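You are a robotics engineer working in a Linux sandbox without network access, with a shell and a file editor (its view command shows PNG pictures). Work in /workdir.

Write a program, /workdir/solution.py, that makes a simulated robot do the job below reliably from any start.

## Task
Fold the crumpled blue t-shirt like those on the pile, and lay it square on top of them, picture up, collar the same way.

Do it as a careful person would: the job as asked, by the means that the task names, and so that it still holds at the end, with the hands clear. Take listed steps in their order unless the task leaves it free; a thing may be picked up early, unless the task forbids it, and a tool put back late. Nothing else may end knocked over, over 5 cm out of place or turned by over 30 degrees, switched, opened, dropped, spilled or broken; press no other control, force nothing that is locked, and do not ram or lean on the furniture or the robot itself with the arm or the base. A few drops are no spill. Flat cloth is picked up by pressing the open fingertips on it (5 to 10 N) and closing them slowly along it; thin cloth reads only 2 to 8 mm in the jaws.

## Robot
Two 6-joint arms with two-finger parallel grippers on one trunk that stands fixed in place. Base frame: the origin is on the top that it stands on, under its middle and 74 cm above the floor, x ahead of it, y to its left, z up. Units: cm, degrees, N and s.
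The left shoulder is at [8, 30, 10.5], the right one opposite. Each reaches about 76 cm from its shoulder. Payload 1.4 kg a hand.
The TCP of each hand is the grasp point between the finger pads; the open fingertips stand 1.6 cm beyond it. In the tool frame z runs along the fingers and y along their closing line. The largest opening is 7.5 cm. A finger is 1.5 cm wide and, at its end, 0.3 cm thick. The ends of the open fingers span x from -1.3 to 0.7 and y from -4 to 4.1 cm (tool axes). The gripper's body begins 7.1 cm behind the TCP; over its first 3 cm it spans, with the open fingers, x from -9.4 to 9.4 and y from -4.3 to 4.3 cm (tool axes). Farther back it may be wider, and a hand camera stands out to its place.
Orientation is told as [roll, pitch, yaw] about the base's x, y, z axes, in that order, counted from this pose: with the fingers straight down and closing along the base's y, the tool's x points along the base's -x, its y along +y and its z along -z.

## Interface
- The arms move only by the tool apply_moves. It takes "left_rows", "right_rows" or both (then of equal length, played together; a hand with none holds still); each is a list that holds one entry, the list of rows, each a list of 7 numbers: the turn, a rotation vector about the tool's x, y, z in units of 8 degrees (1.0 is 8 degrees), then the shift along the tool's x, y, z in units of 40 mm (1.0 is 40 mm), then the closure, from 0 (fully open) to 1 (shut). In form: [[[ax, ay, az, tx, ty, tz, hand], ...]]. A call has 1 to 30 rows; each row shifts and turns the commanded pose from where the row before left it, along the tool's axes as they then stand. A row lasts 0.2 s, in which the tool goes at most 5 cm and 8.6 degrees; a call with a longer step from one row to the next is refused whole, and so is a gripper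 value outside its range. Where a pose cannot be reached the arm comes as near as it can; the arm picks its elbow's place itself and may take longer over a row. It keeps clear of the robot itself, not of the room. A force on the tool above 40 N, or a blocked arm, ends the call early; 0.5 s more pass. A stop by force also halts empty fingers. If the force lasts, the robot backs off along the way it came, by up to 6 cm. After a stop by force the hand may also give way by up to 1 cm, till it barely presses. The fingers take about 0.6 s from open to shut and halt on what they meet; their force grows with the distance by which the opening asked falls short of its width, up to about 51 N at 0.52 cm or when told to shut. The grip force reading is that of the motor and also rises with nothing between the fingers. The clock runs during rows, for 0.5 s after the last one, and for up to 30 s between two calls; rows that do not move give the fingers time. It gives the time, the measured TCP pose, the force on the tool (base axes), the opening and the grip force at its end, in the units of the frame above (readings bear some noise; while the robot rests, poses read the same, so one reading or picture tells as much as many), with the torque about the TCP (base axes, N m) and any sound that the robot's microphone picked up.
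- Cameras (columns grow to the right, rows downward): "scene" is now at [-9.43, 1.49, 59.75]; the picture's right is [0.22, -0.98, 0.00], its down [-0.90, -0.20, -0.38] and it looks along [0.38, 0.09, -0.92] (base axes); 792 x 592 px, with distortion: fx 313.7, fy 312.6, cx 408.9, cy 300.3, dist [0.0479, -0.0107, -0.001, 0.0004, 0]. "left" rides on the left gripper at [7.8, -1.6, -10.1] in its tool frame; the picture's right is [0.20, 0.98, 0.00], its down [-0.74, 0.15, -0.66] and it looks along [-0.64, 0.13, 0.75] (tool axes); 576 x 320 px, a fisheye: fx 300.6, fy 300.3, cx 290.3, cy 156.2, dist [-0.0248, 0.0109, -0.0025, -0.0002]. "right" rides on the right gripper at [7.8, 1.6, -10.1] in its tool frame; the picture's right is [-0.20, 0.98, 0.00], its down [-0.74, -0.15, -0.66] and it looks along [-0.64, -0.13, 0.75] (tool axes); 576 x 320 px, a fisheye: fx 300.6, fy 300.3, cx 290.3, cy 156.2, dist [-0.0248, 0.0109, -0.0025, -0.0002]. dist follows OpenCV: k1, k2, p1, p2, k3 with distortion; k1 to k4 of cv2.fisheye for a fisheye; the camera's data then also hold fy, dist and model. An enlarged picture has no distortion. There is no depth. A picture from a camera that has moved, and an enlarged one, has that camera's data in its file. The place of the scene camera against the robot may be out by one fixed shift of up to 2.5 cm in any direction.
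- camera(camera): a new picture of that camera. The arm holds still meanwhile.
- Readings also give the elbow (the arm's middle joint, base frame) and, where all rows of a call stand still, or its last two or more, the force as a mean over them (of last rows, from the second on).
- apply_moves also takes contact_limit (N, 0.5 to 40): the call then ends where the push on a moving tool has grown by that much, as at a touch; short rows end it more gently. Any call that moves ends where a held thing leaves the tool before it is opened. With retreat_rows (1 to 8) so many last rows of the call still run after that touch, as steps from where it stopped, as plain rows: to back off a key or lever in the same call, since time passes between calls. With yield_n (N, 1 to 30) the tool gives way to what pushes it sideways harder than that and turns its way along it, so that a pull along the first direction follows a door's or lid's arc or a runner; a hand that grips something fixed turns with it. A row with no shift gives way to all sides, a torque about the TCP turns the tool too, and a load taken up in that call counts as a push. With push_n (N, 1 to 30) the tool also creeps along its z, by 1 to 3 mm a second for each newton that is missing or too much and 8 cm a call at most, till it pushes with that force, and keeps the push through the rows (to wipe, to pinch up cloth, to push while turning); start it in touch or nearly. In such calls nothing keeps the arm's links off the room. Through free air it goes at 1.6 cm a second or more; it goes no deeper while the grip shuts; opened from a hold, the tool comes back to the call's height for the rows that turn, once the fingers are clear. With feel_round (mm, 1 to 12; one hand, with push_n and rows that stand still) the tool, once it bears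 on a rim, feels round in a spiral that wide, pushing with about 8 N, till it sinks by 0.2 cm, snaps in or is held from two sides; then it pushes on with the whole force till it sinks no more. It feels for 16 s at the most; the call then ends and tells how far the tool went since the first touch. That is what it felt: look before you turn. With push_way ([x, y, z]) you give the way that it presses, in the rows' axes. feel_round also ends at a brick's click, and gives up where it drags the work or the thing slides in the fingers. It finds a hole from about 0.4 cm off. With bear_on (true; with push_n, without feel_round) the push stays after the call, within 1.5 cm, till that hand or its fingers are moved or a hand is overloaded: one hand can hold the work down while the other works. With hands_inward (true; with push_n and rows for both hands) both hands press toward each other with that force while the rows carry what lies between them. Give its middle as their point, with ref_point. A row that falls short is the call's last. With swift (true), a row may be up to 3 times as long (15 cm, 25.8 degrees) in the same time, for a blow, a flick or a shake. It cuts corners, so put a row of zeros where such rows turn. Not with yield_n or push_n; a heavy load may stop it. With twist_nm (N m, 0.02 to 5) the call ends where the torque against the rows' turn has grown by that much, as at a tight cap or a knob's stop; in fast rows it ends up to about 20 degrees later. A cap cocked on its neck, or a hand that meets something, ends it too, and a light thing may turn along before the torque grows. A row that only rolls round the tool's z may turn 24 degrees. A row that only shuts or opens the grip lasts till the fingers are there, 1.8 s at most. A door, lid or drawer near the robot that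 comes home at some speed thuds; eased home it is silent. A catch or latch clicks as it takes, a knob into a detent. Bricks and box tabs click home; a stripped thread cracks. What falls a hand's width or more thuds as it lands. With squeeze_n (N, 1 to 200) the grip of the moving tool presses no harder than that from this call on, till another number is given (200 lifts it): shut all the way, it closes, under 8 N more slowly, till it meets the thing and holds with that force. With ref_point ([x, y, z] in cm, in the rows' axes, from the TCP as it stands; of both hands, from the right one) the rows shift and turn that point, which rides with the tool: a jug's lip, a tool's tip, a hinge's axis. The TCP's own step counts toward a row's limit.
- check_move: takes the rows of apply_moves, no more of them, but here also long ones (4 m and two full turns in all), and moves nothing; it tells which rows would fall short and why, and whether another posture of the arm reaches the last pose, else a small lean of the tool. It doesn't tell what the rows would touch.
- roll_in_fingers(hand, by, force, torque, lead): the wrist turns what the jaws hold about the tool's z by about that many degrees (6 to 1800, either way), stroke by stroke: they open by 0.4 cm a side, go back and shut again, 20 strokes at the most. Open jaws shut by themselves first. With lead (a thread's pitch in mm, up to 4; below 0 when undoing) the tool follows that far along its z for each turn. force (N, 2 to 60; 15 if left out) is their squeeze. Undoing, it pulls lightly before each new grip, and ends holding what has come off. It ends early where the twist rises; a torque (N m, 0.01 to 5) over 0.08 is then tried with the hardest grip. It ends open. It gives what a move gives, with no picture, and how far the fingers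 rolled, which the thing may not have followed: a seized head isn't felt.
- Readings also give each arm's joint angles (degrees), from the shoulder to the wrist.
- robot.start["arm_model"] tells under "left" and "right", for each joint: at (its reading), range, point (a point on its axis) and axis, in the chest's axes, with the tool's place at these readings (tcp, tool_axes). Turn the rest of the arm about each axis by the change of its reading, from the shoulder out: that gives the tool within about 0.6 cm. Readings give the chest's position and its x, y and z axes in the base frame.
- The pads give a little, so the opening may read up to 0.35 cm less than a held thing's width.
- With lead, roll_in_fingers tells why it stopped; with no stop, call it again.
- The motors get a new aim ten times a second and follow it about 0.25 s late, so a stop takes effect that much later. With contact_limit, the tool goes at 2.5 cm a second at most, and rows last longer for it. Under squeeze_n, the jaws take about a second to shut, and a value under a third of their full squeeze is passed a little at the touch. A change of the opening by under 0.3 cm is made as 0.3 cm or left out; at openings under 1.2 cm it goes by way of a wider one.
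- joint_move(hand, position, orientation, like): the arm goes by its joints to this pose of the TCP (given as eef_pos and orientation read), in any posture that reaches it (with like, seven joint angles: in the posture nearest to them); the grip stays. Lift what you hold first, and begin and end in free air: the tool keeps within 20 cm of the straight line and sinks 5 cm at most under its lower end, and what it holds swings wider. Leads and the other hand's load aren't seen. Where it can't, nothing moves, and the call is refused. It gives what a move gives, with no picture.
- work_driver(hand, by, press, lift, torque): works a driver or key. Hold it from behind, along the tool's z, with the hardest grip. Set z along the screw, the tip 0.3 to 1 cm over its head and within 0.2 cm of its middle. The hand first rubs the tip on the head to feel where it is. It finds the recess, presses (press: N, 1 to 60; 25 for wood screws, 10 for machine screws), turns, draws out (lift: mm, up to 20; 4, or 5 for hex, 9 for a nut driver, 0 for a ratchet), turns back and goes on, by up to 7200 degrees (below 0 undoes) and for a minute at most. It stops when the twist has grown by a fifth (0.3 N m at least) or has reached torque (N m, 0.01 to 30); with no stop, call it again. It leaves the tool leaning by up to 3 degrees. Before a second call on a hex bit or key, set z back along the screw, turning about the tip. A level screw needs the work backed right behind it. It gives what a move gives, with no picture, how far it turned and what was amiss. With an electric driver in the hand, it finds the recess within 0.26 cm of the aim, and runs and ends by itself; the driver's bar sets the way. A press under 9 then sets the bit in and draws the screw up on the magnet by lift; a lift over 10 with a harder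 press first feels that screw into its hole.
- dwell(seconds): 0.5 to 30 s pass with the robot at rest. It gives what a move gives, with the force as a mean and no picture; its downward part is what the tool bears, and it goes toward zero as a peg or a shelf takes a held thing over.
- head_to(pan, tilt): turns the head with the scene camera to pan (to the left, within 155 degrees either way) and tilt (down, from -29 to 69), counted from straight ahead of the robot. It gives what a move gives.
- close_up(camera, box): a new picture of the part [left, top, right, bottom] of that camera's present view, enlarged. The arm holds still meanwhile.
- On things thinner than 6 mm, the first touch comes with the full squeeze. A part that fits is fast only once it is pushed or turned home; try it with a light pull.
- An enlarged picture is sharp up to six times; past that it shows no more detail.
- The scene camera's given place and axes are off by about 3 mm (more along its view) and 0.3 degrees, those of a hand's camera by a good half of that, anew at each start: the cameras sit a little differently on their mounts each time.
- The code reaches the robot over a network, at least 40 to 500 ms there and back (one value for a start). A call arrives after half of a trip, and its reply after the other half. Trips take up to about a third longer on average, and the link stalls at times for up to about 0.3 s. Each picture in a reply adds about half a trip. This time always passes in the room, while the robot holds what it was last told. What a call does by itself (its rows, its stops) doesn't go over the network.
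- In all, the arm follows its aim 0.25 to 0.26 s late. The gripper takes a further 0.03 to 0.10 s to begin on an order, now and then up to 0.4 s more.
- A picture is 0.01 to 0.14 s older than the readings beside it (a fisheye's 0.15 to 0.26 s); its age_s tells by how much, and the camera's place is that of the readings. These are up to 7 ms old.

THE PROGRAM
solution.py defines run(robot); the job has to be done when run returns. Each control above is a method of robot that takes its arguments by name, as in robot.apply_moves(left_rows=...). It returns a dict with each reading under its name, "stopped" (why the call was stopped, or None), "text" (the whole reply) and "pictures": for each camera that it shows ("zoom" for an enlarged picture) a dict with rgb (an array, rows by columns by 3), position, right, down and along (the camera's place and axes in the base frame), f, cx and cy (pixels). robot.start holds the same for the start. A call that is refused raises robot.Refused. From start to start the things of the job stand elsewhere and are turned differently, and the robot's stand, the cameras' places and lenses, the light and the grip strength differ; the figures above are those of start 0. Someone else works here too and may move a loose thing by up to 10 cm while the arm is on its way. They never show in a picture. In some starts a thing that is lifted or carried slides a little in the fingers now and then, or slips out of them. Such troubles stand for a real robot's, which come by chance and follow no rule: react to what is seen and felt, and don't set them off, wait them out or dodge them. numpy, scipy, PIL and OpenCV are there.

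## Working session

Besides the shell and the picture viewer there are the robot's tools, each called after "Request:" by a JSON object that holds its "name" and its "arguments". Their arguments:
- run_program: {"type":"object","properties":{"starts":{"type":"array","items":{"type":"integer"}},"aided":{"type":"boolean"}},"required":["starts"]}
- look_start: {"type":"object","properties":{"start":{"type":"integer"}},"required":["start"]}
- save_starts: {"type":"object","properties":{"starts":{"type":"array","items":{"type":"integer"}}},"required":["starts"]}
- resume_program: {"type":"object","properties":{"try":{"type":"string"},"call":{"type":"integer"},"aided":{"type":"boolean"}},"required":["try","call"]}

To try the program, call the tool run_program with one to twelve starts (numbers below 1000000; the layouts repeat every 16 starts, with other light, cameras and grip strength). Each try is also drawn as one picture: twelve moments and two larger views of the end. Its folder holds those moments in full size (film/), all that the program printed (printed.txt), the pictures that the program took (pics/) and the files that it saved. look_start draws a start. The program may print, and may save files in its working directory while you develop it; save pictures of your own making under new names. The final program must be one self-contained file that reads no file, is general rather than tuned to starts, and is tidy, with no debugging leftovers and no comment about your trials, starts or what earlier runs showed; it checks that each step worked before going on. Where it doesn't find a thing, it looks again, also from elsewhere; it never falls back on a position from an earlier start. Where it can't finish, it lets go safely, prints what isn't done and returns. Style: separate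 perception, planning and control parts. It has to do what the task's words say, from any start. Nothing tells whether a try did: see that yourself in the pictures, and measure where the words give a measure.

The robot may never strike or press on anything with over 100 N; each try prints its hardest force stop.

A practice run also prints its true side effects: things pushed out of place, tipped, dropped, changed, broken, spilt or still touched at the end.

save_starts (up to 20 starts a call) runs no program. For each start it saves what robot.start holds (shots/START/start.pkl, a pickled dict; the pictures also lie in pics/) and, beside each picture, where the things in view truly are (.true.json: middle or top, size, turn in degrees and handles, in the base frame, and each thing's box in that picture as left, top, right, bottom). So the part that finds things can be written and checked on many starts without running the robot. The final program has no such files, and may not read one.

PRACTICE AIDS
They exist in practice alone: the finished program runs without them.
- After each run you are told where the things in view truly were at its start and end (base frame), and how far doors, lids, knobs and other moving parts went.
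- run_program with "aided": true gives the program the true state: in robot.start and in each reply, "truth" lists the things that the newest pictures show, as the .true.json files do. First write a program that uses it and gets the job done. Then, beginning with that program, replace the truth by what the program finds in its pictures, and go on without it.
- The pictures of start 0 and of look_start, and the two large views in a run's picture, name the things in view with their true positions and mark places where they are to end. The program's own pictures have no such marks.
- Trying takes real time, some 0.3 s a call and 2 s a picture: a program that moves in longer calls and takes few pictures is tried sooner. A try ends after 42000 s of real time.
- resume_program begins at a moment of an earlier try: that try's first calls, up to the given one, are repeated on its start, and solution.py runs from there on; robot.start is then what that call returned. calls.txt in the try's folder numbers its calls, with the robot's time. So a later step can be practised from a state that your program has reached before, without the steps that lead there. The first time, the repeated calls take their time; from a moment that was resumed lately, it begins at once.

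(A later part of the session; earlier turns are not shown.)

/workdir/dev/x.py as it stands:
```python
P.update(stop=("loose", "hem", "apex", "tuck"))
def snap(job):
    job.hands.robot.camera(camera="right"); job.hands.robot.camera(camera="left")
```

```bash
cd /workdir; ls runs | tail -40 | tr '\n' ' '; cat dev/sum.sh; dev/sum.sh 035; diff src_037/d_steps.py src/d_steps.py; diff src_037/e_control.py src/e_control.py; diff src_037/g_job.py src/g_job.py
```

```text
026_start4 026_start5 026_start6 026_start7 026_start8 026_start9 027_start2 028_start2 029_start2 030_start0 030_start1 030_start10 030_start11 030_start12 030_start14 030_start2 030_start3 030_start4 030_start5 030_start8 030_start9 031_start4 032_start4 033_start4 034_start4 035_start0 035_start1 035_start11 035_start12 035_start15 035_start2 035_start3 035_start4 035_start5 035_start7 035_start8 035_start9 036_start5 037_start5 038_start5 #!/bin/bash
for r in $(ls -d /workdir/runs/$1* | sort -V); do echo "$(basename $r): $(grep -E '^==|SETBACK' $r/log.txt | sed -E 's/\{.*\} t//; s/== //; s/SETBACK/!/' | tr '\n' '|' | cut -c1-400)"; done
035_start0: 1 loose  4.7|2 tail  27.3|3 hem  53.8|4 tuck  84.6|5 tuck  111.7|6 strip  134.0|7 done  163.4|
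035_start1: 1 loose  4.0|2 tail  24.6|3 hem  53.6|4 loose  82.2|5 tail  102.1|6 tail  127.9|7 apex  150.0|8 apex  187.2|9 loose  214.4|10 tail  232.7|11 apex  254.4|12 apex  297.2|13 end  336.0|
035_start2: 1 loose  4.3|2 tail  25.0|3 hem  53.0|4 tuck  80.8|5 tuck  109.6|! the fingers caught no cloth|6 tuck  135.9|! stopped in row 10 (left hand): the force on the tool passed its limit at 51 N (the readings are from after the stop); the commanded pose is now the measured one|7 tuck  163.9|8 strip  188.0|9 done  221.7|
035_start3: 1 loose  5.1|2 tail  29.2|3 apex  61.8|4 apex  97.0|5 loose  135.9|! the fingers caught too many layers|6 loose  156.3|7 tail  175.7|8 apex  204.1|9 apex  237.5|10 loose  270.9|11 tail  292.1|12 apex  324.3|13 end  353.8|
035_start4: 1 loose  3.9|2 tail  24.5|! stopped in row 8 (left hand): the held thing left the tool; the commanded pose is now the measured one|3 loose  43.2|4 tail  60.1|5 apex  85.0|6 hem  119.0|7 loose  148.3|8 tail  165.7|9 apex  196.0|10 apex  224.3|11 loose  265.9|! the fingers caught too many layers|12 loose  281.2|13 tail  298.3|14 tail  324.7|15 end  352.7|
035_start5: 1 loose  3.8|2 tail  24.5|3 apex  46.5|4 hem  76.1|5 tuck  105.2|6 tuck  129.3|7 strip  149.1|! a pose was out of reach|8 loose  169.9|9 tail  188.1|10 tail  210.7|11 apex  238.5|12 apex  276.9|13 loose  305.0|14 tail  325.0|15 tail  346.4|16 end  373.4|
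035_start7: 1 loose  4.4|2 tail  26.2|3 apex  52.6|4 hem  80.0|5 tuck  110.6|6 loose  136.1|7 tail  157.3|8 apex  183.2|9 apex  211.4|10 loose  238.8|11 tail  258.2|12 tail  282.4|! the left hand holds nothing|13 loose  303.4|14 tail  320.8|15 end  351.5|
035_start8: 1 loose  5.0|2 tail  29.7|3 apex  55.6|4 hem  92.2|5 tuck  124.5|6 tuck  157.9|7 strip  181.3|8 done  221.0|
035_start9: 1 loose  4.2|2 tail  25.8|3 apex  48.8|4 hem  76.7|5 tuck  106.8|6 tuck  132.1|7 strip  152.7|8 done  183.6|
035_start11: 1 loose  5.6|2 tail  33.0|3 apex  63.4|4 hem  104.2|5 tuck  139.2|6 tuck  170.2|7 strip  200.2|8 done  235.5|
035_start12: 1 loose  4.2|! the fingers caught too many layers|2 loose  24.7|3 tail  43.4|4 hem  70.6|5 loose  101.2|6 tail  121.3|7 apex  142.6|! stopped in row 2 (right hand): the held thing left the tool; the commanded pose is now the measured one|8 loose  167.8|9 tail  187.2|10 tail  209.1|11 hem  232.9|12 loose  262.9|13 tail  282.2|14 hem  311.2|15 end  347.1|
035_start15: 1 loose  4.4|2 tail  26.8|3 apex  50.0|4 apex  78.3|5 hem  109.7|6 tuck  139.2|7 tuck  165.3|! stopped in row 10 (left hand): the force on the tool passed its limit at 59 N (the readings are from after the stop); the commanded pose is now the measured one|8 tuck  186.3|9 strip  208.4|! a pose was out of reach|10 loose  230.3|11 tail  255.4|12 tail  278.1|13 hem  307.0|14 end  336.6|
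153c153
<     def halve(self, places):
---
>     def halve(self, places, length):
158c158
<                 for s, z, tilt in P["roll"]]
---
>                 for s, z, tilt in np.multiply(P["roll"], (length / 2 + P["waist"]) / 20.7)]
163,164c163,164
<         """A hand at one side of a packet, closing across it, with the fingers slanted toward its middle."""
<         return (up - 180, 15, -slant) if side == "left" else (up, 0, -slant)
---
>         """A hand at a shoulder of a packet, with the fingers slanted toward its middle and closing in that direction."""
>         return (up - 180 + P["splay"][side] if side == "left" else up - P["splay"][side]), P["clean"][side], -slant
167,169c167,169
<         """Where the hands meet the packet's sides, near its open end."""
<         axes = turn2(packet.up - 90)
<         return {side: (packet.centre + axes @ [sign * packet.size[0] / 2, P["along"]], self.clamp_attitude(side, packet.up, P["slant"][side]))
---
>         """Where the fingertips are to hold all layers of a packet, near the corners of its open end."""
>         corner = packet.size / 2 - P["bite"]
>         return {side: (packet.centre + turn2(packet.up - 90) @ (corner * [sign, 1]), self.clamp_attitude(side, packet.up, P["slant"][side]))
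172c172
<     def stack(self, places, packet):
---
>     def stack(self, packet):
174,176c174,175
<         pile = self.room.pile
<         up = packet.up + wrap(pile.up - packet.up)
<         held = {side: (xy - packet.centre) @ turn2(packet.up - 90) * [P["widen"], 1] for side, xy in places.items()}
---
>         pile, corner = self.room.pile, packet.size / 2 - P["bite"] + [P["widen"], 0]
>         up, drop = packet.up + wrap(pile.up - packet.up), packet.size[1] - P["bite"][1]
178,179c177,179
<         def station(centre, up, z, slants):
<             return {side: goal(centre + turn2(up - 90) @ held[side], z, self.clamp_attitude(side, up, slant)) for side, slant in zip(SIDES, slants)}
---
>         def station(centre, up, s, z, slants):
>             return {side: goal(centre + turn2(up - 90) @ [sign * corner[0], corner[1] + s], z, self.clamp_attitude(side, up, slant))
>                     for side, sign, slant in zip(SIDES, (1, -1), slants)}
181,184c181,184
<         stations = [station(packet.centre + s * unit(packet.up), packet.up, z, slants) for s, z, slants in P["lift"]]
<         stations += [station(pile.centre + s * unit(up), up, pile.height + z, slants) for s, z, slants in P["lay"]]
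<         count = len(P["lift"])
<         return [{side: [stop[side] for stop in part] for side in SIDES} for part in (stations[:count], stations[count:count + 1], stations[count + 1:])]
---
>         lift = [station(packet.centre, packet.up, -3, 10, P["hang"]), station(packet.centre, packet.up, -8, drop + 5.5, P["hang"])]
>         carry = [station(pile.centre, up, 3.5 - drop, pile.height + drop + 2, P["hang"])]
>         lay = [station(pile.centre, up, s, pile.height + z, P["lay"]) for s, z in ((5 - drop, drop - 2), (-3.5, 5.5), (0, P["low"]))]
>         return [{side: [stop[side] for stop in part] for side in SIDES} for part in (lift, carry, lay)]
130,134c130,135
<     def clamp(self, edges):
<         """Slides the lower finger of each hand along the table and under an edge, side -> (xy, attitude), and closes on it."""
<         inward = raised(edges["left"][0] - edges["right"][0], 0.0)
<         inward = {"left": -inward / norm(inward), "right": inward / norm(inward)}
<         tips = {side: raised(xy, -0.45 - 0.013 * norm(xy - self.planner.models[side].base)) for side, (xy, _) in edges.items()}
---
>     def clamp(self, bites):
>         """Scoops up an edge with the lower finger of each slanted hand, till the tips meet at side -> (xy, attitude)."""
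>         def pose(side, behind, rise=0.0):
>             xy, attitude = bites[side]
>             tip = raised(xy - behind * unit(attitude[0] - 90), rise - 0.45 - 0.013 * norm(xy - self.planner.models[side].base))
>             return self.on_lower_tip(tip, attitude, min(6.5, 1.1 * behind / np.cos(np.radians(attitude[2]))))
136,140c137,139
<         def pose(side, ahead, rise, width):
<             return self.on_lower_tip(tips[side] + ahead * inward[side] + [0, 0, rise], edges[side][1], width)
< 
<         self.move({side: [pose(side, -1.8, rise, P["clamp"][side][0][2]) for rise in (9.5, 3.0)] for side in SIDES})
<         paths = {side: np.array([pose(side, *step) for step in P["clamp"][side]]) for side in SIDES}
---
>         self.move({side: [pose(side, 6.0, rise) for rise in (9.5, 3.0)] for side in SIDES})
>         steps = [(6.0, 1.2), (6.0, 0.3)] + [(behind, 0.0) for behind in np.arange(5.7, 0.5, -0.7)] + [(0.3, 0.2), (0.0, 0.3), (0.0, 0.3)]
>         paths = {side: np.array([pose(side, *step) for step in steps]) for side in SIDES}
144,150c143,145
<         """Opens the slanted hands and draws them out sideways."""
<         outward = self.pose["left"][:3] - self.pose["right"][:3]
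<         paths = {}
<         for side, sign in (("left", 1), ("right", -1)):
<             tip, away = self.pose[side][:3], sign * outward / norm(outward)
<             paths[side] = np.array([self.on_lower_tip(tip + s * away + [0, 0, rise], self.pose[side][3:6], width) for s, rise, width in P["unclamp"][side]])
<         self.play(paths)
---
>         """Opens the slanted hands and draws their lower fingers out from under the cloth."""
>         self.play({side: np.array([self.on_lower_tip(pose[:3] + raised(behind * unit(pose[3] + 90), rise), pose[3:6], width)
>                                    for behind, rise, width in P["unclamp"]]) for side, pose in self.pose.items()})
34c34
<         self.room.pile = find_pile(wide) or self.room.pile
---
>         self.room.pile = find_pile(wide, self.room.pile) or self.room.pile
120c120
<         way = self.steps.halve({side: xy for side, (xy, _) in grasps.items()})
---
>         way = self.steps.halve({side: xy for side, (xy, _) in grasps.items()}, strip.length)
124,125d123
<         self.hands.move({side: way[side][1:2] for side in SIDES}, speed=P["vroll"], slack=P["slack"])  # DEV
<         snap(self)  # DEV
139c137
<         lift, carry, lay = self.steps.stack(self.places(), packet)
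---
>         lift, carry, lay = self.steps.stack(packet)
146c144
<         self.hands.move(self.hands.steadied(lay), speed=P["vlay"])
---
>         self.hands.move(self.hands.steadied(lay), speed=P["vlay"], rest=2)
```

```bash
cd /workdir; cat dev/mock.py dev/pl.py dev/ed.py dev/see.py dev/per.py dev/zoom.py dev/res.py dev/mont.py dev/lg.sh; cat /tmp/m2.py /tmp/r2.py
```

```text
import pickle,sys,os,runpy,copy,glob,json,numpy as np
sys.path.insert(0,'/workdir/dev'); from geo import load
from scipy.spatial.transform import Rotation as Rot
R0=np.diag([-1.,1,-1])
class Refused(Exception): pass
class Mock:
    Refused=Refused
    def __init__(s,n,files):
        s.start=pickle.load(open(f'/workdir/shots/{n}/start.pkl','rb')); s.start['t']=0
        s.r=dict(s.start); s.files=files; s.k=0; s.wide=load(f'/workdir/runs/025_start{n}/pics/004_scene.png')
        s.p={k:np.array(s.r[k+'_eef_pos']) for k in('left','right')}; s.R={k:Rot.from_euler('xyz',s.r[k+'_orientation'],degrees=True).as_matrix()@R0 for k in s.p}
    def apply_moves(s,**kw):
        s.r=dict(s.r); s.r['text']=''
        for k in s.p:
            if k+'_rows' in kw:
                rows=kw[k+'_rows'][0]; assert 1<=len(rows)<=30; f=3 if kw.get('swift') else 1
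                for r in rows:
                    assert np.linalg.norm(r[:3])*8<8.6*f and np.linalg.norm(r[3:6])*4<5*f and 0<=r[6]<=1,(k,r)
                    s.p[k]=s.p[k]+s.R[k]@np.array(r[3:6])*4; s.R[k]=s.R[k]@Rot.from_rotvec(np.array(r[:3])*8,degrees=True).as_matrix()
                s.r[k+'_eef_pos']=list(s.p[k]); s.r[k+'_orientation']=list(Rot.from_matrix(s.R[k]@R0).as_euler('xyz',degrees=True)); s.r[k+'_gripper_width']=round(max(.3,7.5*(1-r[6])),2)
        s.r['t']=round(s.r['t']+.2*len(rows)+.8,1); return s.r
    def joint_move(s,hand,position,orientation):
        R=Rot.from_euler('xyz',orientation,degrees=True).as_matrix()@R0
        assert np.abs(s.p[hand]-position).max()<.05 and np.abs(R-s.R[hand]).max()<.01,(s.p[hand],position,R,s.R[hand]); return s.r
    def head_to(s,**k): return s.r
    def check_move(s,**k): return dict(s.r,text="every row is in reach")
    def dwell(s,**k): return s.r
    def camera(s,camera): return dict(s.r,pictures={camera:s.wide})
    def close_up(s,camera,box):
        f=s.files[min(s.k//2,len(s.files)-1)]; s.k+=1
        return dict(s.r,pictures={'zoom':load(f)})
if __name__=='__main__':
    files=[f'/workdir/runs/025_start{sys.argv[1]}/pics/005_zoom.png']+[os.path.abspath(f) for f in sys.argv[2:]]
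    os.makedirs('/tmp/mock',exist_ok=True); os.chdir('/tmp/mock'); os.system('rm -f *')
    g=runpy.run_path('/workdir/solution.py')
    try: g['run'](Mock(int(sys.argv[1]),files))
    finally: os.system("grep -v '   H' log.txt | sed 's/ e\\[[^]]*\\]//g; s/ F[-0-9.]*//g' | cut -c1-170")
import sys,pickle,time
exec(''.join(open('/workdir/src/'+f).read() for f in ('a_head.py','b_view.py','c_shirt.py','d_motion.py','d_steps.py','e_control.py')))
np.set_printoptions(precision=1,suppress=True,linewidth=200)
def setup(n,run=None):
    import glob
    d=pickle.load(open(run or sorted(glob.glob(f'/workdir/runs/*_start{n}/look01.pkl'))[0],'rb'))
    room=Room(); t=Table.__new__(Table); t.white,t.edge=d['white'],d['edge']; room.table=t
    p=Pile.__new__(Pile); p.__dict__.update(d['pile']); room.pile=p
    m=MotionPlanner(pickle.load(open(f'/workdir/shots/{n}/start.pkl','rb')),room); return m,CreasePlanner(m)
def show(m,poses,ways,every=4):
    p=m.plan(poses,ways,18,1.4); n=len(next(iter(p.values()))); full={k:p.get(k,np.tile(poses[k],(n,1))) for k in SIDES}; tr=m.trouble(full)
    for i in list(range(0,n-1,every))+[n-1]: print('  ',i,full['left'][i][:6],full['right'][i][:6],f'{tr[i]:.1f}')
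    print('max trouble',tr.max().round(1)); return {k:full[k][-1] for k in SIDES}
def sub(f,a,b,n=1):
    p='/workdir/'+(f if '/' in f else 'src/'+f); s=open(p).read(); assert s.count(a)>=1,(f,a); open(p,'w').write(s.replace(a,b) if n==0 else s.replace(a,b,n))
def redef(f,name,new,indent='    '):
    import re
    p='/workdir/'+(f if '/' in f else 'src/'+f); s=open(p).read()
    m=re.search(r'^(%s@staticmethod\n)?%sdef %s\(.*?(?=^\n*(%s(def |@)|class |def |# ==)|\Z)'%(indent,indent,name,indent),s,re.S|re.M); assert m,name
    open(p,'w').write(s[:m.start()]+(new.strip('\n')+'\n' if new.strip() else '')+(s[m.end():] if new.strip() else s[m.end():].lstrip('\n')))
# see.py cols scale  run_glob[:looks] ...   montage of looks with marks
exec(open('/workdir/dev/per.py').read())
def log(*a): pass
LOW,HIGH=np.array([2.,-38]),np.array([66.,46])
def objs(d):
    room=Room(); t=Table.__new__(Table); t.white,t.edge=d['white'],d['edge']; room.table=t
    p=Pile.__new__(Pile); p.__dict__.update(d['pile']); room.pile=p; return room
def sight_of(d):
    room=objs(d); pic,low,high=d['pics'][-1]
    v=TopView(pic,room.table,low,high,10,0.4)
    ps=v.patches(v.cloth&~room.pile.hides(v.xy,0.8),50)
    return Sight(v,ps[0],room),room
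def marks(run):
    m={}
    if os.path.exists(run+'/marks.txt'):
        for l in open(run+'/marks.txt'):
            k,label,g=json.loads(l); m.setdefault(k,[]).append((label,g))
    return m
def tile(f,scale=5):
    d=pickle.load(open(f,'rb')); run=os.path.dirname(f); k=int(f[-6:-4]); s,room=sight_of(d)
    v=TopView(d['pics'][0][0],room.table,LOW,HIGH,scale,0.4); im=img(v)
    z=TopView(d['pics'][-1][0],room.table,LOW,HIGH,scale,0.4); lo,hi=d['pics'][-1][1:]
    m=((v.xy>lo)&(v.xy<hi)).all(-1); im[m]=img(z)[m]
    im=np.ascontiguousarray((255*(im/255.)**0.7).astype(np.uint8))
    for p,st,fr in zip(s.outline.points[::2],s.outline.stitch[::2],s.free[::2]):
        if st>0.03: cv2.circle(im,px(v,p),1,(0,255,255),-1)
    t=d.get('truth')
    if t:
        for i,c in enumerate(t['own_corners']): cv2.circle(im,px(v,c),3,(0,0,255) if i<2 else (0,160,0),-1)
        cv2.circle(im,px(v,t['neck']),3,(255,255,255),-1)
    lab=''
    for label,g in marks(run).get(k,[]):
        lab+=' '+label
        for side,(x,y,yaw,*_) in g.items():
            col=(255,0,255) if side=='left' else (0,140,255); c=np.array([x,y]); u=unit(yaw+90)*1.8
            cv2.line(im,px(v,c-u),px(v,c+u),col,2); cv2.line(im,px(v,c),px(v,c+unit(yaw)*1.5),col,1)
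    return im,f"{run.split('/')[-1].replace('_start','s')} #{k}{lab} t{d['t']:.0f}"
if __name__=='__main__':
    files=[]
    for a in sys.argv[3:]:
        pat,_,ks=a.partition(':')
        for run in sorted(glob.glob('/workdir/runs/'+pat),key=lambda r:[int(x) for x in re.findall(r'\d+',r)]):
            fs=sorted(glob.glob(run+'/look*.pkl'))
            if ks: fs=[fs[int(k)-(int(k)>0)] for k in ks.split(',') if len(fs)>=abs(int(k))]
            files+=fs
    ts=[tile(f,float(sys.argv[2])) for f in files]
    sheet([t[0] for t in ts],int(sys.argv[1]),1.0,[t[1] for t in ts])
import sys,glob,os,json,time,pickle,re; sys.path.insert(0,'/workdir/dev')
from geo import load
exec(''.join(open('/workdir/src/'+f).read() for f in ('a_head.py','b_view.py','c_shirt.py') if os.path.exists('/workdir/src/'+f)))
np.set_printoptions(precision=2,suppress=True,linewidth=200)
def ld(f):
    p=load(f); return {k:(np.array(v) if isinstance(v,list) else v) for k,v in p.items()}
def img(v,gain=220): return np.ascontiguousarray(np.clip(v.colour[...,::-1]*gain,0,255).astype(np.uint8))
def edge(im,m,col): im[m&~morph(m,cv2.MORPH_ERODE,1)]=col
def px(v,p): return tuple(int(round(q)) for q in ((np.asarray(p)[:2]-v.low)*v.scale)[::-1])
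def sheet(ims,cols,f=1.0,names=None):
    ims=[np.ascontiguousarray(i[::-1,::-1]) for i in ims]
    if names:
        for i,n in zip(ims,names): cv2.putText(i,str(n),(3,int(14/f)),0,.45/f,(0,255,255),max(1,int(1/f+.3)))
    while len(ims)%cols: ims.append(0*ims[0])
    cv2.imwrite('/workdir/pics/t.png',cv2.resize(np.vstack([np.hstack(ims[i:i+cols]) for i in range(0,len(ims),cols)]),None,fx=f,fy=f,interpolation=cv2.INTER_AREA))
# zoom.py cols scale low_x low_y high_x high_y run:looks ...
import sys
args=sys.argv[1:]; sys.argv=sys.argv[:1]
src=open('/workdir/dev/see.py').read().split("if __name__")[0]; exec(src)
def files_of(args):
    files=[]
    for a in args:
        pat,_,ks=a.partition(':')
        for run in sorted(glob.glob('/workdir/runs/'+pat),key=lambda r:[int(x) for x in re.findall(r'\d+',r)]):
            fs=sorted(glob.glob(run+'/look*.pkl'))
            if ks: fs=[fs[int(k)-(int(k)>0)] for k in ks.split(',') if len(fs)>=abs(int(k))]
            files+=fs
    return files
def name(f): return f.split('/')[-2].replace('_start','s')+'#'+f[-6:-4]
if __name__=='__main__':
    cols,scale=int(args[0]),float(args[1]); lo,hi=np.array(args[2:4],float),np.array(args[4:6],float)
    ims=[];names=[]
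    for f in files_of(args[6:]):
        d=pickle.load(open(f,'rb')); room=objs(d)
        v=TopView(d['pics'][0][0],room.table,lo,hi,scale,0.4); im=img(v,330)
        z=TopView(d['pics'][-1][0],room.table,lo,hi,scale,0.4); l,h=d['pics'][-1][1:]
        m=((v.xy>l)&(v.xy<h)).all(-1); im[m]=img(z,330)[m]
        t=d.get('truth')
        if t:
            for i,c in enumerate(t['own_corners']): cv2.circle(im,px(v,c),3,(0,0,255) if i<2 else (0,160,0),-1)
        ims.append(im); names.append(name(f))
    sheet(ims,cols,1.0,names)
import sys,glob,cv2,numpy as np,re
sys.path.insert(0,'/workdir/dev'); from mont import mont
fs=[]
for pat in sys.argv[3:]:
  for r in sorted(glob.glob('/workdir/runs/'+pat),key=lambda r:[int(x) for x in re.findall(r'\d+',r)]):
    if 'RESULT' not in open(r+'/log.txt').read(): continue
    fs+=[sorted(glob.glob(r+'/pics/*zoom.png'))[-1]]
    if sys.argv[1] in '24': fs+=sorted(glob.glob(r+'/pics/*right.png'))[-2:]+sorted(glob.glob(r+'/pics/*left.png'))[-1:]
mont(fs,int(sys.argv[1]),int(sys.argv[2]))
import sys,cv2,numpy as np,glob
def mont(files,cols=3,w=520,out='/workdir/pics/t.png'):
    ims=[]
    for f in files:
        im=cv2.imread(f) if isinstance(f,str) else f
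        h=int(im.shape[0]*w/im.shape[1]); im=cv2.resize(im,(w,h),interpolation=cv2.INTER_AREA)
        if isinstance(f,str): cv2.putText(im,'/'.join(f.split('/')[-3:]).replace('/pics','').replace('.png',''),(3,14),0,.45,(0,255,255),1)
        ims.append(im)
    rows=[]
    for i in range(0,len(ims),cols):
        r=ims[i:i+cols]; h=max(x.shape[0] for x in r)
        r=[cv2.copyMakeBorder(x,0,h-x.shape[0],0,0,0) for x in r]+[np.zeros((h,w,3),np.uint8)]*(cols-len(r))
        rows.append(np.hstack(r))
    cv2.imwrite(out,np.vstack(rows))
if __name__=='__main__':
    mont(sys.argv[3:],int(sys.argv[1]),int(sys.argv[2]))
#!/bin/bash
grep -E "^\[|H\[|strip|^==|SETBACK|RESULT|audit|CHECK|TEXT" /workdir/runs/$1/log.txt | sed -E 's/w=[0-9]+ //; s/ +/ /g; s/e\[[^]]*\]//g; s/np.float64//g; s/array//g' | cut -c1-${2:-150}
import sys,os,runpy,pickle,numpy as np
sys.path.insert(0,'/workdir/dev'); import mock
os.makedirs('/tmp/mock',exist_ok=True); os.chdir('/tmp/mock'); os.system('rm -f *')
g=runpy.run_path('/workdir/solution.py')
A='/workdir/runs/035_start5/pics/'
import glob
z=sorted(glob.glob(A+'*zoom.png'))
r=mock.Mock(5,['/workdir/runs/025_start5/pics/005_zoom.png',z[14]])
job=g['Job'](r); g['restore'](job); job.survey(); job.advance()
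job.stack(g['Packet'](np.array([26.,-3.]),90.,np.array([17.,22.5])))
os.system("grep -v '   H' log.txt | sed 's/ e\\[[^]]*\\]//g; s/ F[-0-9.]*//g' | cut -c1-170")
exec(open('/workdir/dev/pl.py').read())
import re
exec(re.search(r'^P = dict.*$',open('/workdir/dev/devtools.py').read(),re.M).group(0))
m,c=setup(5)
pk=Packet(np.array([26.,-5.]),90.,np.array([17.,22.5]))
for sl,sr,ll,lr,s in [(50,40,0,0,28),(40,30,0,0,28),(35,30,0,0,28),(35,25,0,0,28),(45,20,0,0,28),(25,40,0,0,28),(30,30,0,0,28),(40,35,0,8,28),(40,35,-5,8,28),(40,30,0,5,28),(40,30,0,5,35),(45,40,-8,12,30),(65,10,0,0,28),(15,60,0,0,28)]:
    P.update(splay=dict(left=sl,right=sr),clean=dict(left=ll,right=lr),slant=dict(left=s,right=s)); e=c.clamps(pk); o=[]
    for back,w in ((6,6.5),(3,3.7),(0,0)):
        poses={k:Hands.on_lower_tip(raised(e[k][0]-back*unit(e[k][1][0]-90),0.),e[k][1],w) for k in SIDES}; o+=[m.trouble(poses),sum(m.trouble({k:poses[k]}) for k in SIDES)]
    print(sl,sr,ll,lr,s,np.array(o))
```

```bash
cd /workdir; ls runs/037_start5 runs/037_start5/pics runs/037_start5/film src_037; cat src_037/x.py 2>/dev/null; dev/lg.sh 037_start5 220; cat runs/037_start5/printed.txt
```

```text
runs/037_start5:
calls.txt
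film
film.png
log.txt
look01.pkl
look02.pkl
look03.pkl
marks.txt
pics
printed.txt
solution.py
states.txt

runs/037_start5/film:
00_145s.png
01_153s.png
02_163s.png
03_163s.png
04_166s.png
05_171s.png
06_187s.png
07_191s.png
08_196s.png
09_200s.png
10_223s.png
11_223s.png

runs/037_start5/pics:
116_scene.json
116_scene.png
117_zoom.json
117_zoom.png
118_zoom.json
118_zoom.png
119_zoom.json
119_zoom.png
120_zoom.json
120_zoom.png
129_right.json
129_right.png
130_left.json
130_left.png
131_scene.json
131_scene.png
134_right.json
134_right.png
135_left.json
135_left.png
136_scene.json
136_scene.png
139_right.json
139_right.png
140_left.json
140_left.png
141_scene.json
141_scene.png
147_zoom.json
147_zoom.png
148_zoom.json
148_zoom.png
153_right.json
153_right.png
154_left.json
154_left.png
155_scene.json
155_scene.png
158_right.json
158_right.png
159_left.json
159_left.png
160_scene.json
160_scene.png
163_right.json
163_right.png
164_left.json
164_left.png
165_scene.json
165_scene.png
168_right.json
168_right.png
169_left.json
169_left.png
170_scene.json
170_scene.png
174_zoom.json
174_zoom.png
175_zoom.json
175_zoom.png
176_zoom.json
176_zoom.png
179_right.json
179_right.png
183_right.json
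183_right.png
188_left.json
188_left.png

src_037:
a_head.py
b_view.py
c_shirt.py
d_motion.py
d_steps.py
e_control.py
g_job.pybash: dev/lg.sh: Permission denied
```

```bash
cd /workdir; chmod +x dev/*.sh; dev/lg.sh 037_start5 200; cat runs/037_start5/printed.txt; grep -nE "^P = |^P.update" runs/037_start5/solution.py; python3 dev/mont.py 4 450 runs/037_start5/pics/1{48_zoom,55_scene,60_scene,65_scene,70_scene,76_zoom,53_right,54_left,68_right,69_left,79_right,88_left}.png
```

```text
[park>move] t=149.9 | l [25.7 29. 20.5]  a[ 0 20 0] F1.8 w4.08 | r [ 25.6 -28.9 20.2]  a[ 0 20 0] F-0.4 w3.95 
 H[[24.3,-16.5,0.2],[30.1,-18.0,0.2]] S[[29.2,15.1,1.5],[29.1,14.5,0.1]] N[27.1,25.6,0.2] open 0.5 top 3.1
[run>survey] t=150.7 | l [25.7 29.1 20.5]  a[ 0 20 0] F0.6 w4.08 | r [ 25.6 -28.9 20.2]  a[ 0 20 0] F-1.2 w3.95 
 H[[24.3,-16.5,0.2],[30.1,-18.0,0.2]] S[[29.2,15.1,1.5],[29.1,14.5,0.1]] N[27.1,25.6,0.2] open 0.5 top 3.1
[run>survey] t=151.5 | l [25.6 29.1 20.5]  a[ 0 20 0] F-1.1 w4.08 | r [ 25.6 -28.9 20.2]  a[ 0 20 0] F-1.0 w3.95 
 H[[24.3,-16.5,0.2],[30.1,-18.0,0.2]] S[[29.2,15.1,1.5],[29.1,14.5,0.1]] N[27.1,25.6,0.2] open 0.5 top 3.1
 strip [ -8.3 8.3 -27.2 16.6 1.2]
== 1 strip {'right': (([19.8, 3.6]), ([-1.5, 42. , 0. ])), 'left': (([32. , 3.3]), ([ -1.5, -10. , 0. ]))} t 151.5
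[press_and_close>move] t=157.2 | l [32. 3.3 3. ]  a[ -1 -10 0] F0.6 w6.83 | r [19.9 3.8 3. ]  a[-3 41 0] F1.4 w6.85 
 H[[24.3,-16.5,0.2],[30.1,-18.0,0.2]] S[[29.2,15.1,1.5],[29.1,14.5,0.1]] N[27.1,25.6,0.2] open 0.5 top 3.1
[pinch>press_and_close] t=159.9 | l [31.8 3.3 0.5]  a[ -1 -10 0] F5.7 w0.57 | r [20.6 5.1 1.4]  a[-3 41 0] F7.2 w0.57 
 H[[23.2,-13.9,0.2],[31.1,-14.8,0.2]] S[[29.8,13.8,1.6],[29.6,13.3,0.1]] N[29.2,23.2,0.2] open 0.44 top 3.8
 CHECK right hand would fall short: row 11 (row 11: the arm would meet the other arm; short by 0.5 cm and 0.0 degrees; no clear posture reaches the last pose from here; it does with the tool turned by
[halve>move] t=163.1 | l [32.5 12.4 16.3]  a[ 9 -3 -15] F-0.5 w0.57 | r [19.9 12.4 16.8]  a[ 7 44 5] F0.0 w0.47 
 H[[24.2,3.5,0.2],[31.7,4.3,0.2]] S[[28.1,11.0,2.6],[26.7,9.3,0.4]] N[29.2,21.1,0.2] open 0.24 top 19.0
[halve>move] t=165.5 | l [32. 5.8 17.1]  a[ 3 -5 -20] F-2.0 w0.57 | r [19.5 6.3 16.9]  a[-1 42 0] F2.2 w0.47 
 H[[24.0,3.4,0.2],[31.7,4.3,0.2]] S[[27.4,6.7,3.1],[25.6,5.7,1.3]] N[29.2,14.5,0.2] open 0.17 top 19.6
[halve>move] t=170.2 | l [ 31.6 -13.6 2.8]  a[ 9 0 -7] F0.1 w0.57 | r [ 19. -12.8 2.7]  a[-4 45 0] F-0.2 w0.47 
 H[[21.8,1.8,0.4],[31.2,2.6,0.7]] S[[27.6,-1.4,1.1],[24.0,-1.1,1.4]] N[26.5,5.5,0.2] open 0.27 top 4.9
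[halve>release] t=172.8 | l [ 31.9 -13.8 3.3]  a[ 9 0 -7] F-0.6 w2.98 | r [ 18.9 -13.1 2.8]  a[-4 45 0] F0.0 w3.0 
 H[[21.7,1.8,0.4],[31.2,2.6,0.7]] S[[27.6,-1.3,1.1],[24.0,-1.1,1.4]] N[26.5,5.5,0.2] open 0.28 top 4.9
[halve>move] t=174.6 | l [ 31.9 -17.3 3.8]  a[ 10 2 -14] F0.0 w2.98 | r [ 18.8 -16.8 3.9]  a[-4 45 0] F1.0 w3.0 
 H[[21.8,1.8,0.4],[31.4,2.4,0.7]] S[[27.8,-1.6,1.3],[24.0,-1.2,1.4]] N[27.0,5.0,0.2] open 0.29 top 3.8
[park>move] t=178.6 | l [26. 29.1 20.6]  a[ 0 20 0] F0.5 w4.03 | r [ 25.5 -29.1 20.3]  a[ 0 20 0] F-1.1 w4.08 
 H[[21.8,1.8,0.4],[31.4,2.4,0.7]] S[[27.8,-1.6,1.2],[24.0,-1.2,1.4]] N[27.0,5.0,0.2] open 0.29 top 3.8
== 2 packet {'left': (([35.2, -0.8]), ([-93.1, 15. , -22. ])), 'right': (([16.7, 0.2]), ([ 86.9, 0. , -45. ]))} t 178.6
[clamp>move] t=183.1 | l [34.1 -0.6 3.8]  a[-93 16 -21] F-0.7 w6.42 | r [16.6 0.3 4.4]  a[ 85 -1 -43] F1.1 w4.97 
 H[[21.8,1.8,0.4],[31.4,2.4,0.7]] S[[27.8,-1.6,1.2],[24.0,-1.2,1.4]] N[27.0,5.0,0.2] open 0.29 top 3.8
[stack>clamp] t=186.7 | l [32.3 -1. 0.9]  a[-93 15 -22] F7.3 w0.7 | r [20.6 0.3 1.2]  a[ 87 0 -45] F5.2 w0.82 
 H[[23.5,1.9,0.3],[31.5,2.2,0.3]] S[[28.6,-1.9,1.0],[25.6,-1.5,0.8]] N[28.0,5.4,0.2] open 0.24 top 4.0
[stack>move] t=190.9 | l [31.3 -8.6 22.1]  a[-91 30 5] F-1.5 w0.65 | r [19.2 -7.9 21.6]  a[ 90 4 -45] F-0.8 w0.8 
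 H[[21.5,-6.0,20.5],[31.2,-6.2,19.2]] S[[26.6,-9.5,19.1],[23.8,-9.4,19.6]] N[26.2,-3.1,19.3] open 0.16 top 24.4
[stack>move] t=195.7 | l [55.9 23.3 22.7]  a[-44 29 20] F-1.9 w0.65 | r [47.7 14.9 23.1]  a[137 0 -56] F-1.5 w0.8 
 H[[47.1,17.7,21.0],[54.4,24.5,20.0]] S[[53.4,18.7,19.7],[51.2,16.8,20.1]] N[48.4,23.1,20.0] open 0.16 top 25.1
[stack>move] t=199.3 | l [47.1 32.9 5.6]  a[-43 15 -10] F2.0 w0.62 | r [39.2 24. 7.5]  a[137 0 -50] F1.0 w0.8 
 H[[39.3,26.2,5.3],[44.5,32.8,4.5]] S[[46.2,26.7,4.7],[43.6,24.8,5.1]] N[39.7,31.6,4.3] open 0.25 top 8.6
[stack>unclamp] t=201.5 | l [49.2 35.6 7. ]  a[-43 15 -10] F-1.5 w4.03 | r [36.1 20.8 6.8]  a[137 0 -50] F0.3 w4.0 
 H[[38.8,25.6,5.4],[44.4,32.7,4.6]] S[[45.5,26.5,5.0],[43.3,24.6,5.3]] N[38.7,30.7,4.3] open 0.27 top 8.3
[park>move] t=206.6 | l [25.9 29.1 20.5]  a[ 0 20 0] F0.1 w4.03 | r [ 25.8 -29.1 20.7]  a[ 0 20 0] F0.5 w4.0 
 H[[38.8,25.7,5.4],[44.4,32.7,4.6]] S[[45.5,26.5,5.0],[43.3,24.6,5.3]] N[38.7,30.7,4.3] open 0.27 top 8.3
== 3 done {} t 206.6
RESULT corners [[-6.109710221633583, 11.121614983509742], [-11.203328165499595, -11.102359823934721], [6.2829493445697135, -12.67401463363193], [7.073330002686583, 8.170776044503329]] top 8.3 {'name':
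[inspect>move] t=210.1 | l [25.9 29. 20.5]  a[ 0 20 0] F1.1 w4.03 | r [36.4 7.8 9. ]  a[47 35 0] F-0.7 w7.4 
 H[[38.8,25.7,5.4],[44.4,32.7,4.6]] S[[45.5,26.5,5.0],[43.3,24.6,5.3]] N[38.7,30.7,4.3] open 0.27 top 8.3
[inspect>move] t=213.5 | l [25.9 29. 20.5]  a[ 0 20 0] F1.6 w4.03 | r [58.4 5.8 11.9]  a[101 35 -31] F1.7 w7.4 
 H[[38.8,25.7,5.4],[44.4,32.7,4.6]] S[[45.5,26.5,5.0],[43.3,24.6,5.3]] N[38.7,30.7,4.3] open 0.27 top 8.3
[park>move] t=218.3 | l [25.9 29. 20.5]  a[ 0 20 0] F0.8 w4.03 | r [ 25.9 -29.2 20.6]  a[ 0 20 0] F0.0 w4.0 
 H[[38.8,25.7,5.4],[44.4,32.7,4.6]] S[[45.5,26.5,5.0],[43.3,24.6,5.3]] N[38.7,30.7,4.3] open 0.27 top 8.3
[inspect>move] t=220.4 | l [30.9 36.5 10.2]  a[-38 25 0] F0.9 w7.28 | r [ 25.9 -29.2 20.6]  a[ 0 20 0] F1.8 w4.0 
 H[[38.8,25.7,5.4],[44.4,32.7,4.6]] S[[45.5,26.5,5.0],[43.3,24.6,5.3]] N[38.7,30.7,4.3] open 0.27 top 8.3
[park>move] t=223.1 | l [25.5 29.2 20.2]  a[ 0 20 0] F-1.4 w3.98 | r [ 25.8 -29.2 20.6]  a[ 0 20 0] F1.5 w4.0 
 H[[38.8,25.7,5.4],[44.4,32.7,4.6]] S[[45.5,26.5,5.0],[43.3,24.6,5.3]] N[38.7,30.7,4.3] open 0.27 top 8.3
1241:P = dict(near=6.8, far=8.0, slack=(14, 11, 24), topen=4.0, tstretch=0.8, tuck1=[(29, 33), (24, 21.5), (7.5, 4.5), (4, 2.0), (0.5, 1.2)], tuck2=[(14, 15.5), (6.5, 4.6), (3, 2.0), (-1.0, 1.2)], inset=2.2, rlean=42, llean=-10, open=7.0, lift=22, carry=[(12, 22)], lay=[(11.5, 20), (8.5, 16.5), (-6, 4.2), (-8.8, 3.2)], vlift=14, vcarry=16, vlay=11, release=3.0, stretch=0.8, snap=0)
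1375:P.update(stop=("loose", "hem", "apex", "tuck"), vroll=10, away=4,
```

View /workdir/pics/t.png

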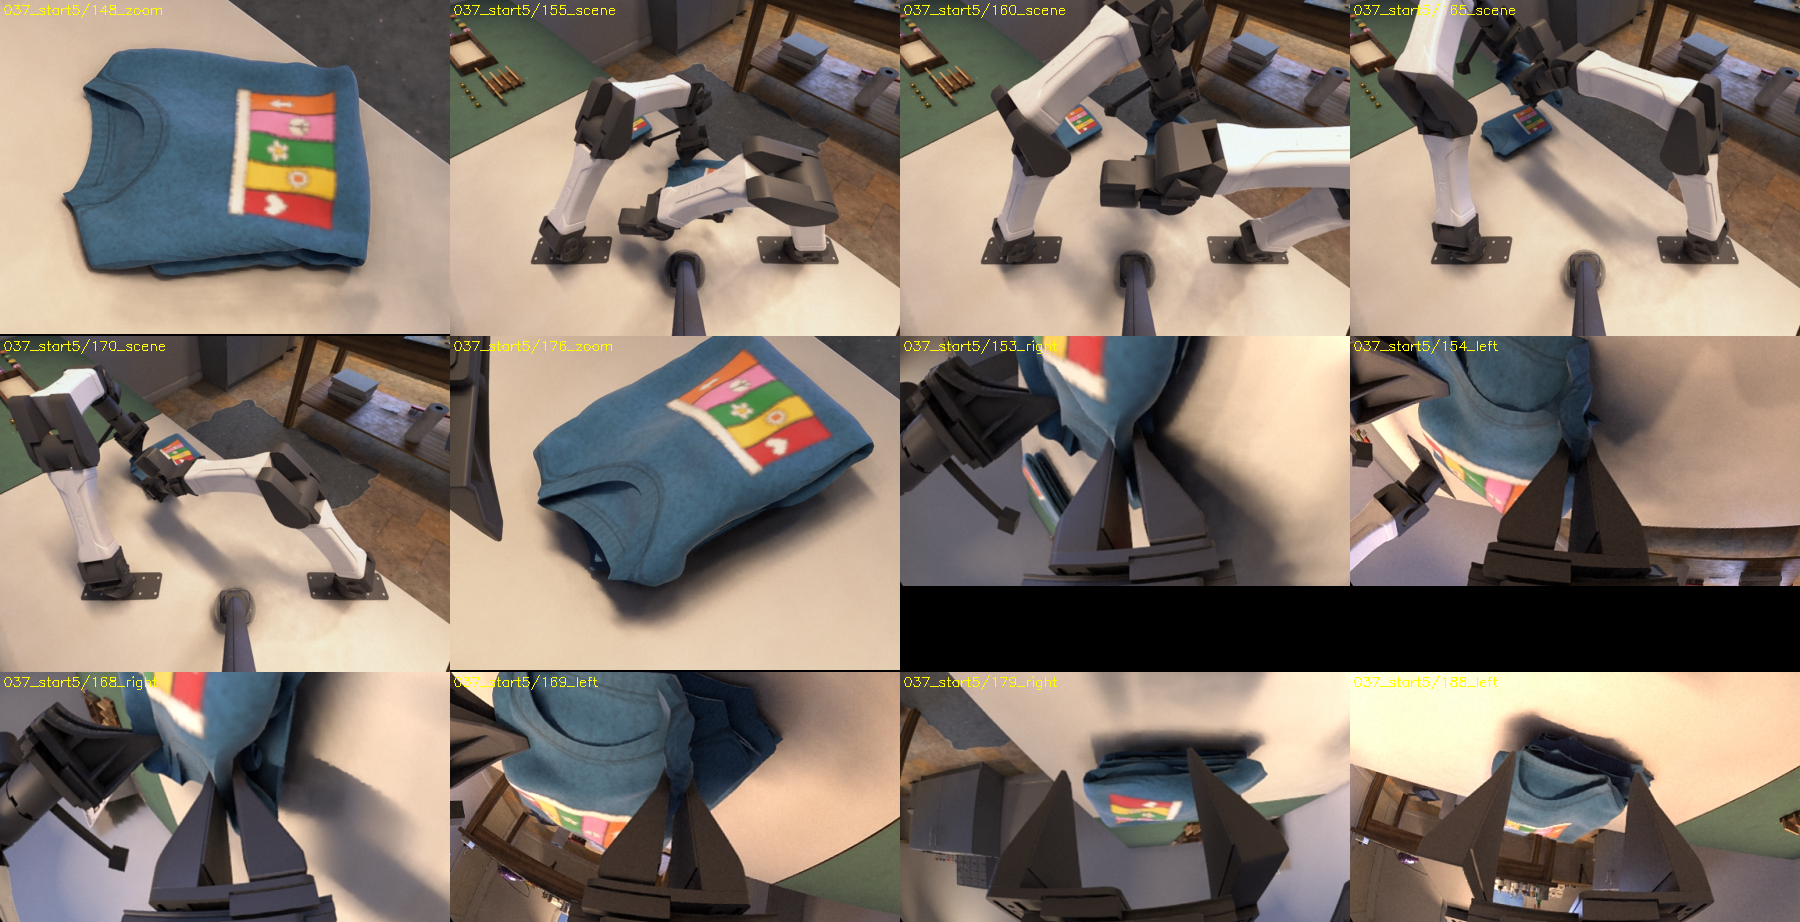

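```bash
cd /workdir; sed -n 1375,1390p runs/037_start5/solution.py; grep RESULT runs/037_start5/log.txt runs/035*/log.txt | cut -c1-260; cat runs/037_start5/printed.txt; python3 dev/res.py 3 600 '035*'
```

```text
P.update(stop=("loose", "hem", "apex", "tuck"), vroll=10, away=4,
  roll=[(9, 16.8, 0), (2, 17.2, 0), (-4.5, 15.6, 0), (-10.5, 11, 0), (-14.5, 5.5, 0), (-17, 2.5, 0)],
  along=5.0, slant=dict(left=22, right=45), widen=1.04,
  clamp=dict(right=[(-1.8, 1.2, 5), (-1.8, 0.3, 5), (-1.6, 0, 5), (-0.6, 0, 5), (0.4, 0, 5), (1.4, 0, 5), (2.2, 0, 5), (2.4, 0, 4), (2.6, 0, 3), (2.8, 0.1, 2), (2.9, 0.2, 1), (3, 0.3, 0), (3, 0.3, 0)],
             left=[(-1.8, 1.2, 6.5), (-1.8, 0.3, 6.5), (-1.6, 0, 6.5), (-1.0, 0, 6.5), (-0.5, 0, 6.5), (0, 0, 6.2), (0.6, 0, 5.3), (1.2, 0, 4.3), (1.8, 0, 3.2), (2.4, 0.1, 2.1), (2.8, 0.2, 1), (3.2, 0.3, 0), (3.2, 0.3, 0)]),
  unclamp=dict(right=[(0, 0, 1.5), (0, 0, 3), (0.5, 0, 4), (2, 0, 4), (3.5, 0.2, 4), (5, 1, 4)], left=[(0.7, 0, 1.5), (1.5, 0, 3), (2.5, 0, 4), (3.2, 0, 4), (4, 0.2, 4), (4.5, 0.5, 4)]),
  lift=[(-3, 10, (15, 45)), (-8, 22, (5, 45))], lay=[(-13, 18.5, (-10, 55)), (-11.5, 14.5, (0, 50)), (-3.5, 5.5, (5, 50)), (0, 1.5, (10, 50))])
def snap(job):
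    job.hands.robot.camera(camera="right"); job.hands.robot.camera(camera="left"); job.hands.robot.camera(camera="scene")
runs/037_start5/log.txt:RESULT corners [[-6.109710221633583, 11.121614983509742], [-11.203328165499595, -11.102359823934721], [6.2829493445697135, -12.67401463363193], [7.073330002686583, 8.170776044503329]] top 8.3 {'name': 'blue t-shirt', 'centre': [46.9, 22
runs/035_start0/log.txt:RESULT corners [[9.089538607154012, 8.61333727208958], [-9.85075573146549, 9.55421471706215], [-6.783243332106198, -11.203443331951402], [7.789027329676801, -10.81753173619604]] top 9.3 {'name': 'blue t-shirt', 'centre': [44.4, 19.8, 6.
runs/035_start11/log.txt:RESULT corners [[8.960236237849253, 8.431416242061703], [-10.126125327124571, 8.911835029256835], [-7.06827994719893, -10.14832188595421], [7.718532417391952, -10.134901961132531]] top 9.6 {'name': 'blue t-shirt', 'centre': [46.4, 24.3
runs/035_start2/log.txt:RESULT corners [[-12.0714755065334, 9.578856337990299], [-9.298794162887598, -10.366875991673572], [8.053091031343325, -11.440225984094376], [11.273068785880104, 7.0744099361793005]] top 7.9 {'name': 'blue t-shirt', 'centre': [46.6, 19.
runs/035_start8/log.txt:RESULT corners [[9.175963674456744, 9.282263321407772], [-9.195697860629549, 10.37864484269979], [-8.91995189853554, -11.123075185344213], [8.200011910755485, -10.646798827999275]] top 7.7 {'name': 'blue t-shirt', 'centre': [54.5, 31.5,
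runs/035_start9/log.txt:RESULT corners [[-6.101745138410927, 11.510191006317593], [-10.407222869522402, -10.230849941781075], [6.1132220353658315, -12.181465266377993], [13.524381113065, 5.369737573457153]] top 8.0 {'name': 'blue t-shirt', 'centre': [54.8, 31.
```

View /workdir/pics/t.png

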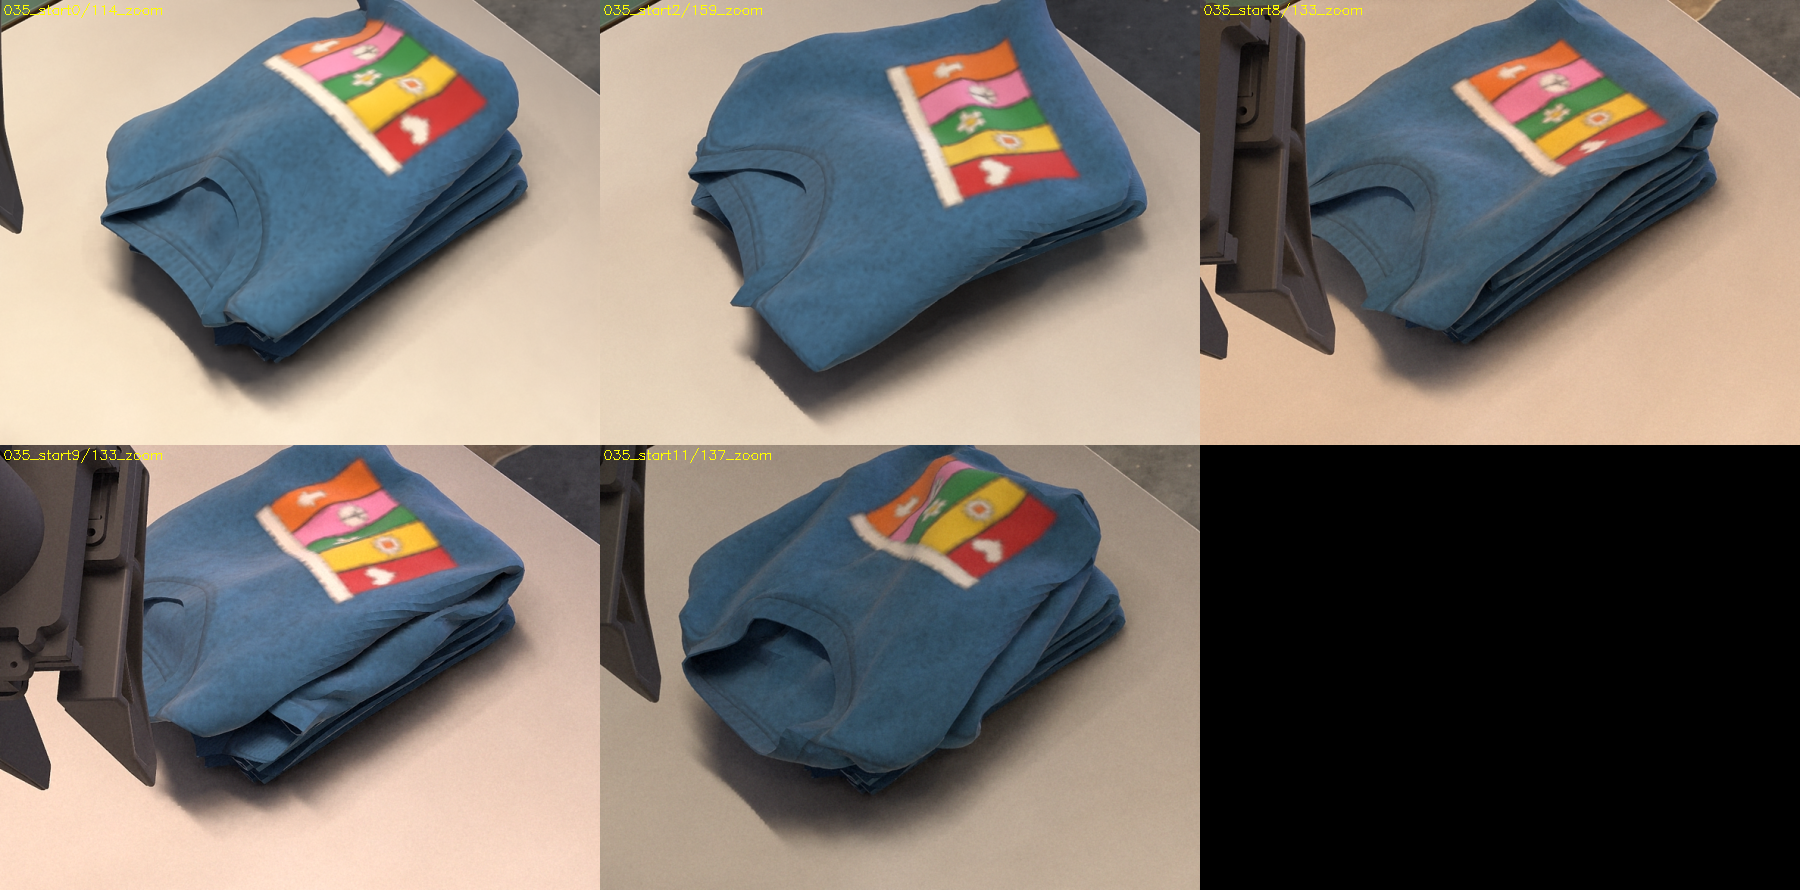

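```bash
cd /workdir; grep RESULT runs/035_start8/log.txt; cat shots/5/pics/*scene.true.json | head -c 2500; cat runs/035_start8/printed.txt; ls runs/035_start8; tail -5 runs/035_start8/calls.txt | cut -c1-200
```

```text
RESULT corners [[9.175963674456744, 9.282263321407772], [-9.195697860629549, 10.37864484269979], [-8.91995189853554, -11.123075185344213], [8.200011910755485, -10.646798827999275]] top 7.7 {'name': 'blue t-shirt', 'centre': [54.5, 31.5, 5.3], 'corners': [[53.3, 45.4, 5.1], [39.7, 33.0, 4.7], [55.3, 18.2, 5.8], [66.9, 30.8, 5.2]], 'top_z': 7.7, 'own_corners': [[46.7, 34.4, 4.8], [58.3, 44.4, 1.7], [48.7, 34.0, 6.2], [53.4, 37.9, 4.6]], 'lies_open': 0.31, 'neck': [45.5, 39.6, 4.3]}
{"time_s": 0.0, "things": [{"name": "blue t-shirt", "centre": [27.2, 3.4, 2.4], "corners": [[23.5, 14.6, 0.2], [19.5, -6.1, 2.7], [29.3, -9.4, 1.2], [35.1, 10.6, 1.2]], "top_z": 6.8, "own_corners": [[26.1, 0.6, 0.1], [28.3, 1.7, 0.1], [28.2, 8.8, 0.1], [32.9, -2.6, 0.7]], "lies_open": 0.24, "neck": [22.3, 6.9, 1.0], "box": [340, 259, 474, 358]}, {"name": "folded blue t-shirt", "centre": [46.2, 25.2, 3.1], "size": [18.9, 22.9, 2.1], "yaw": 46.0, "tilt": 0, "foot_top_z": [2.1, 4.2], "box": [240, 179, 366, 275]}, {"name": "folded blue t-shirt", "centre": [46.9, 25.7, 1.0], "size": [18.9, 22.9, 2.1], "yaw": 44.0, "tilt": 0, "foot_top_z": [-0.2, 2.2], "box": [247, 221, 367, 277]}]}calls.txt
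film
film.png
log.txt
look01.pkl
look02.pkl
look03.pkl
look04.pkl
look05.pkl
look06.pkl
look07.pkl
look08.pkl
marks.txt
pics
printed.txt
solution.py
states.txt
117 237.9 s check_move
118 240.4 s apply_moves
119 240.7 s camera
120 241.2 s check_move
121 244.0 s apply_moves
```

```bash
cd /workdir; python3 dev/see.py 7 3.1 '035_start1:1,2,3,4,5,6,7,8,9,10,11,12,13' '035_start3:2,3,4,5,7,8,9,10,11,12,13' '035_start4:4,5,6,7,8,9,10,11' '035_start12:3,4,5,6,7,10,11,12,13,14'
```

```text
(no output)
```

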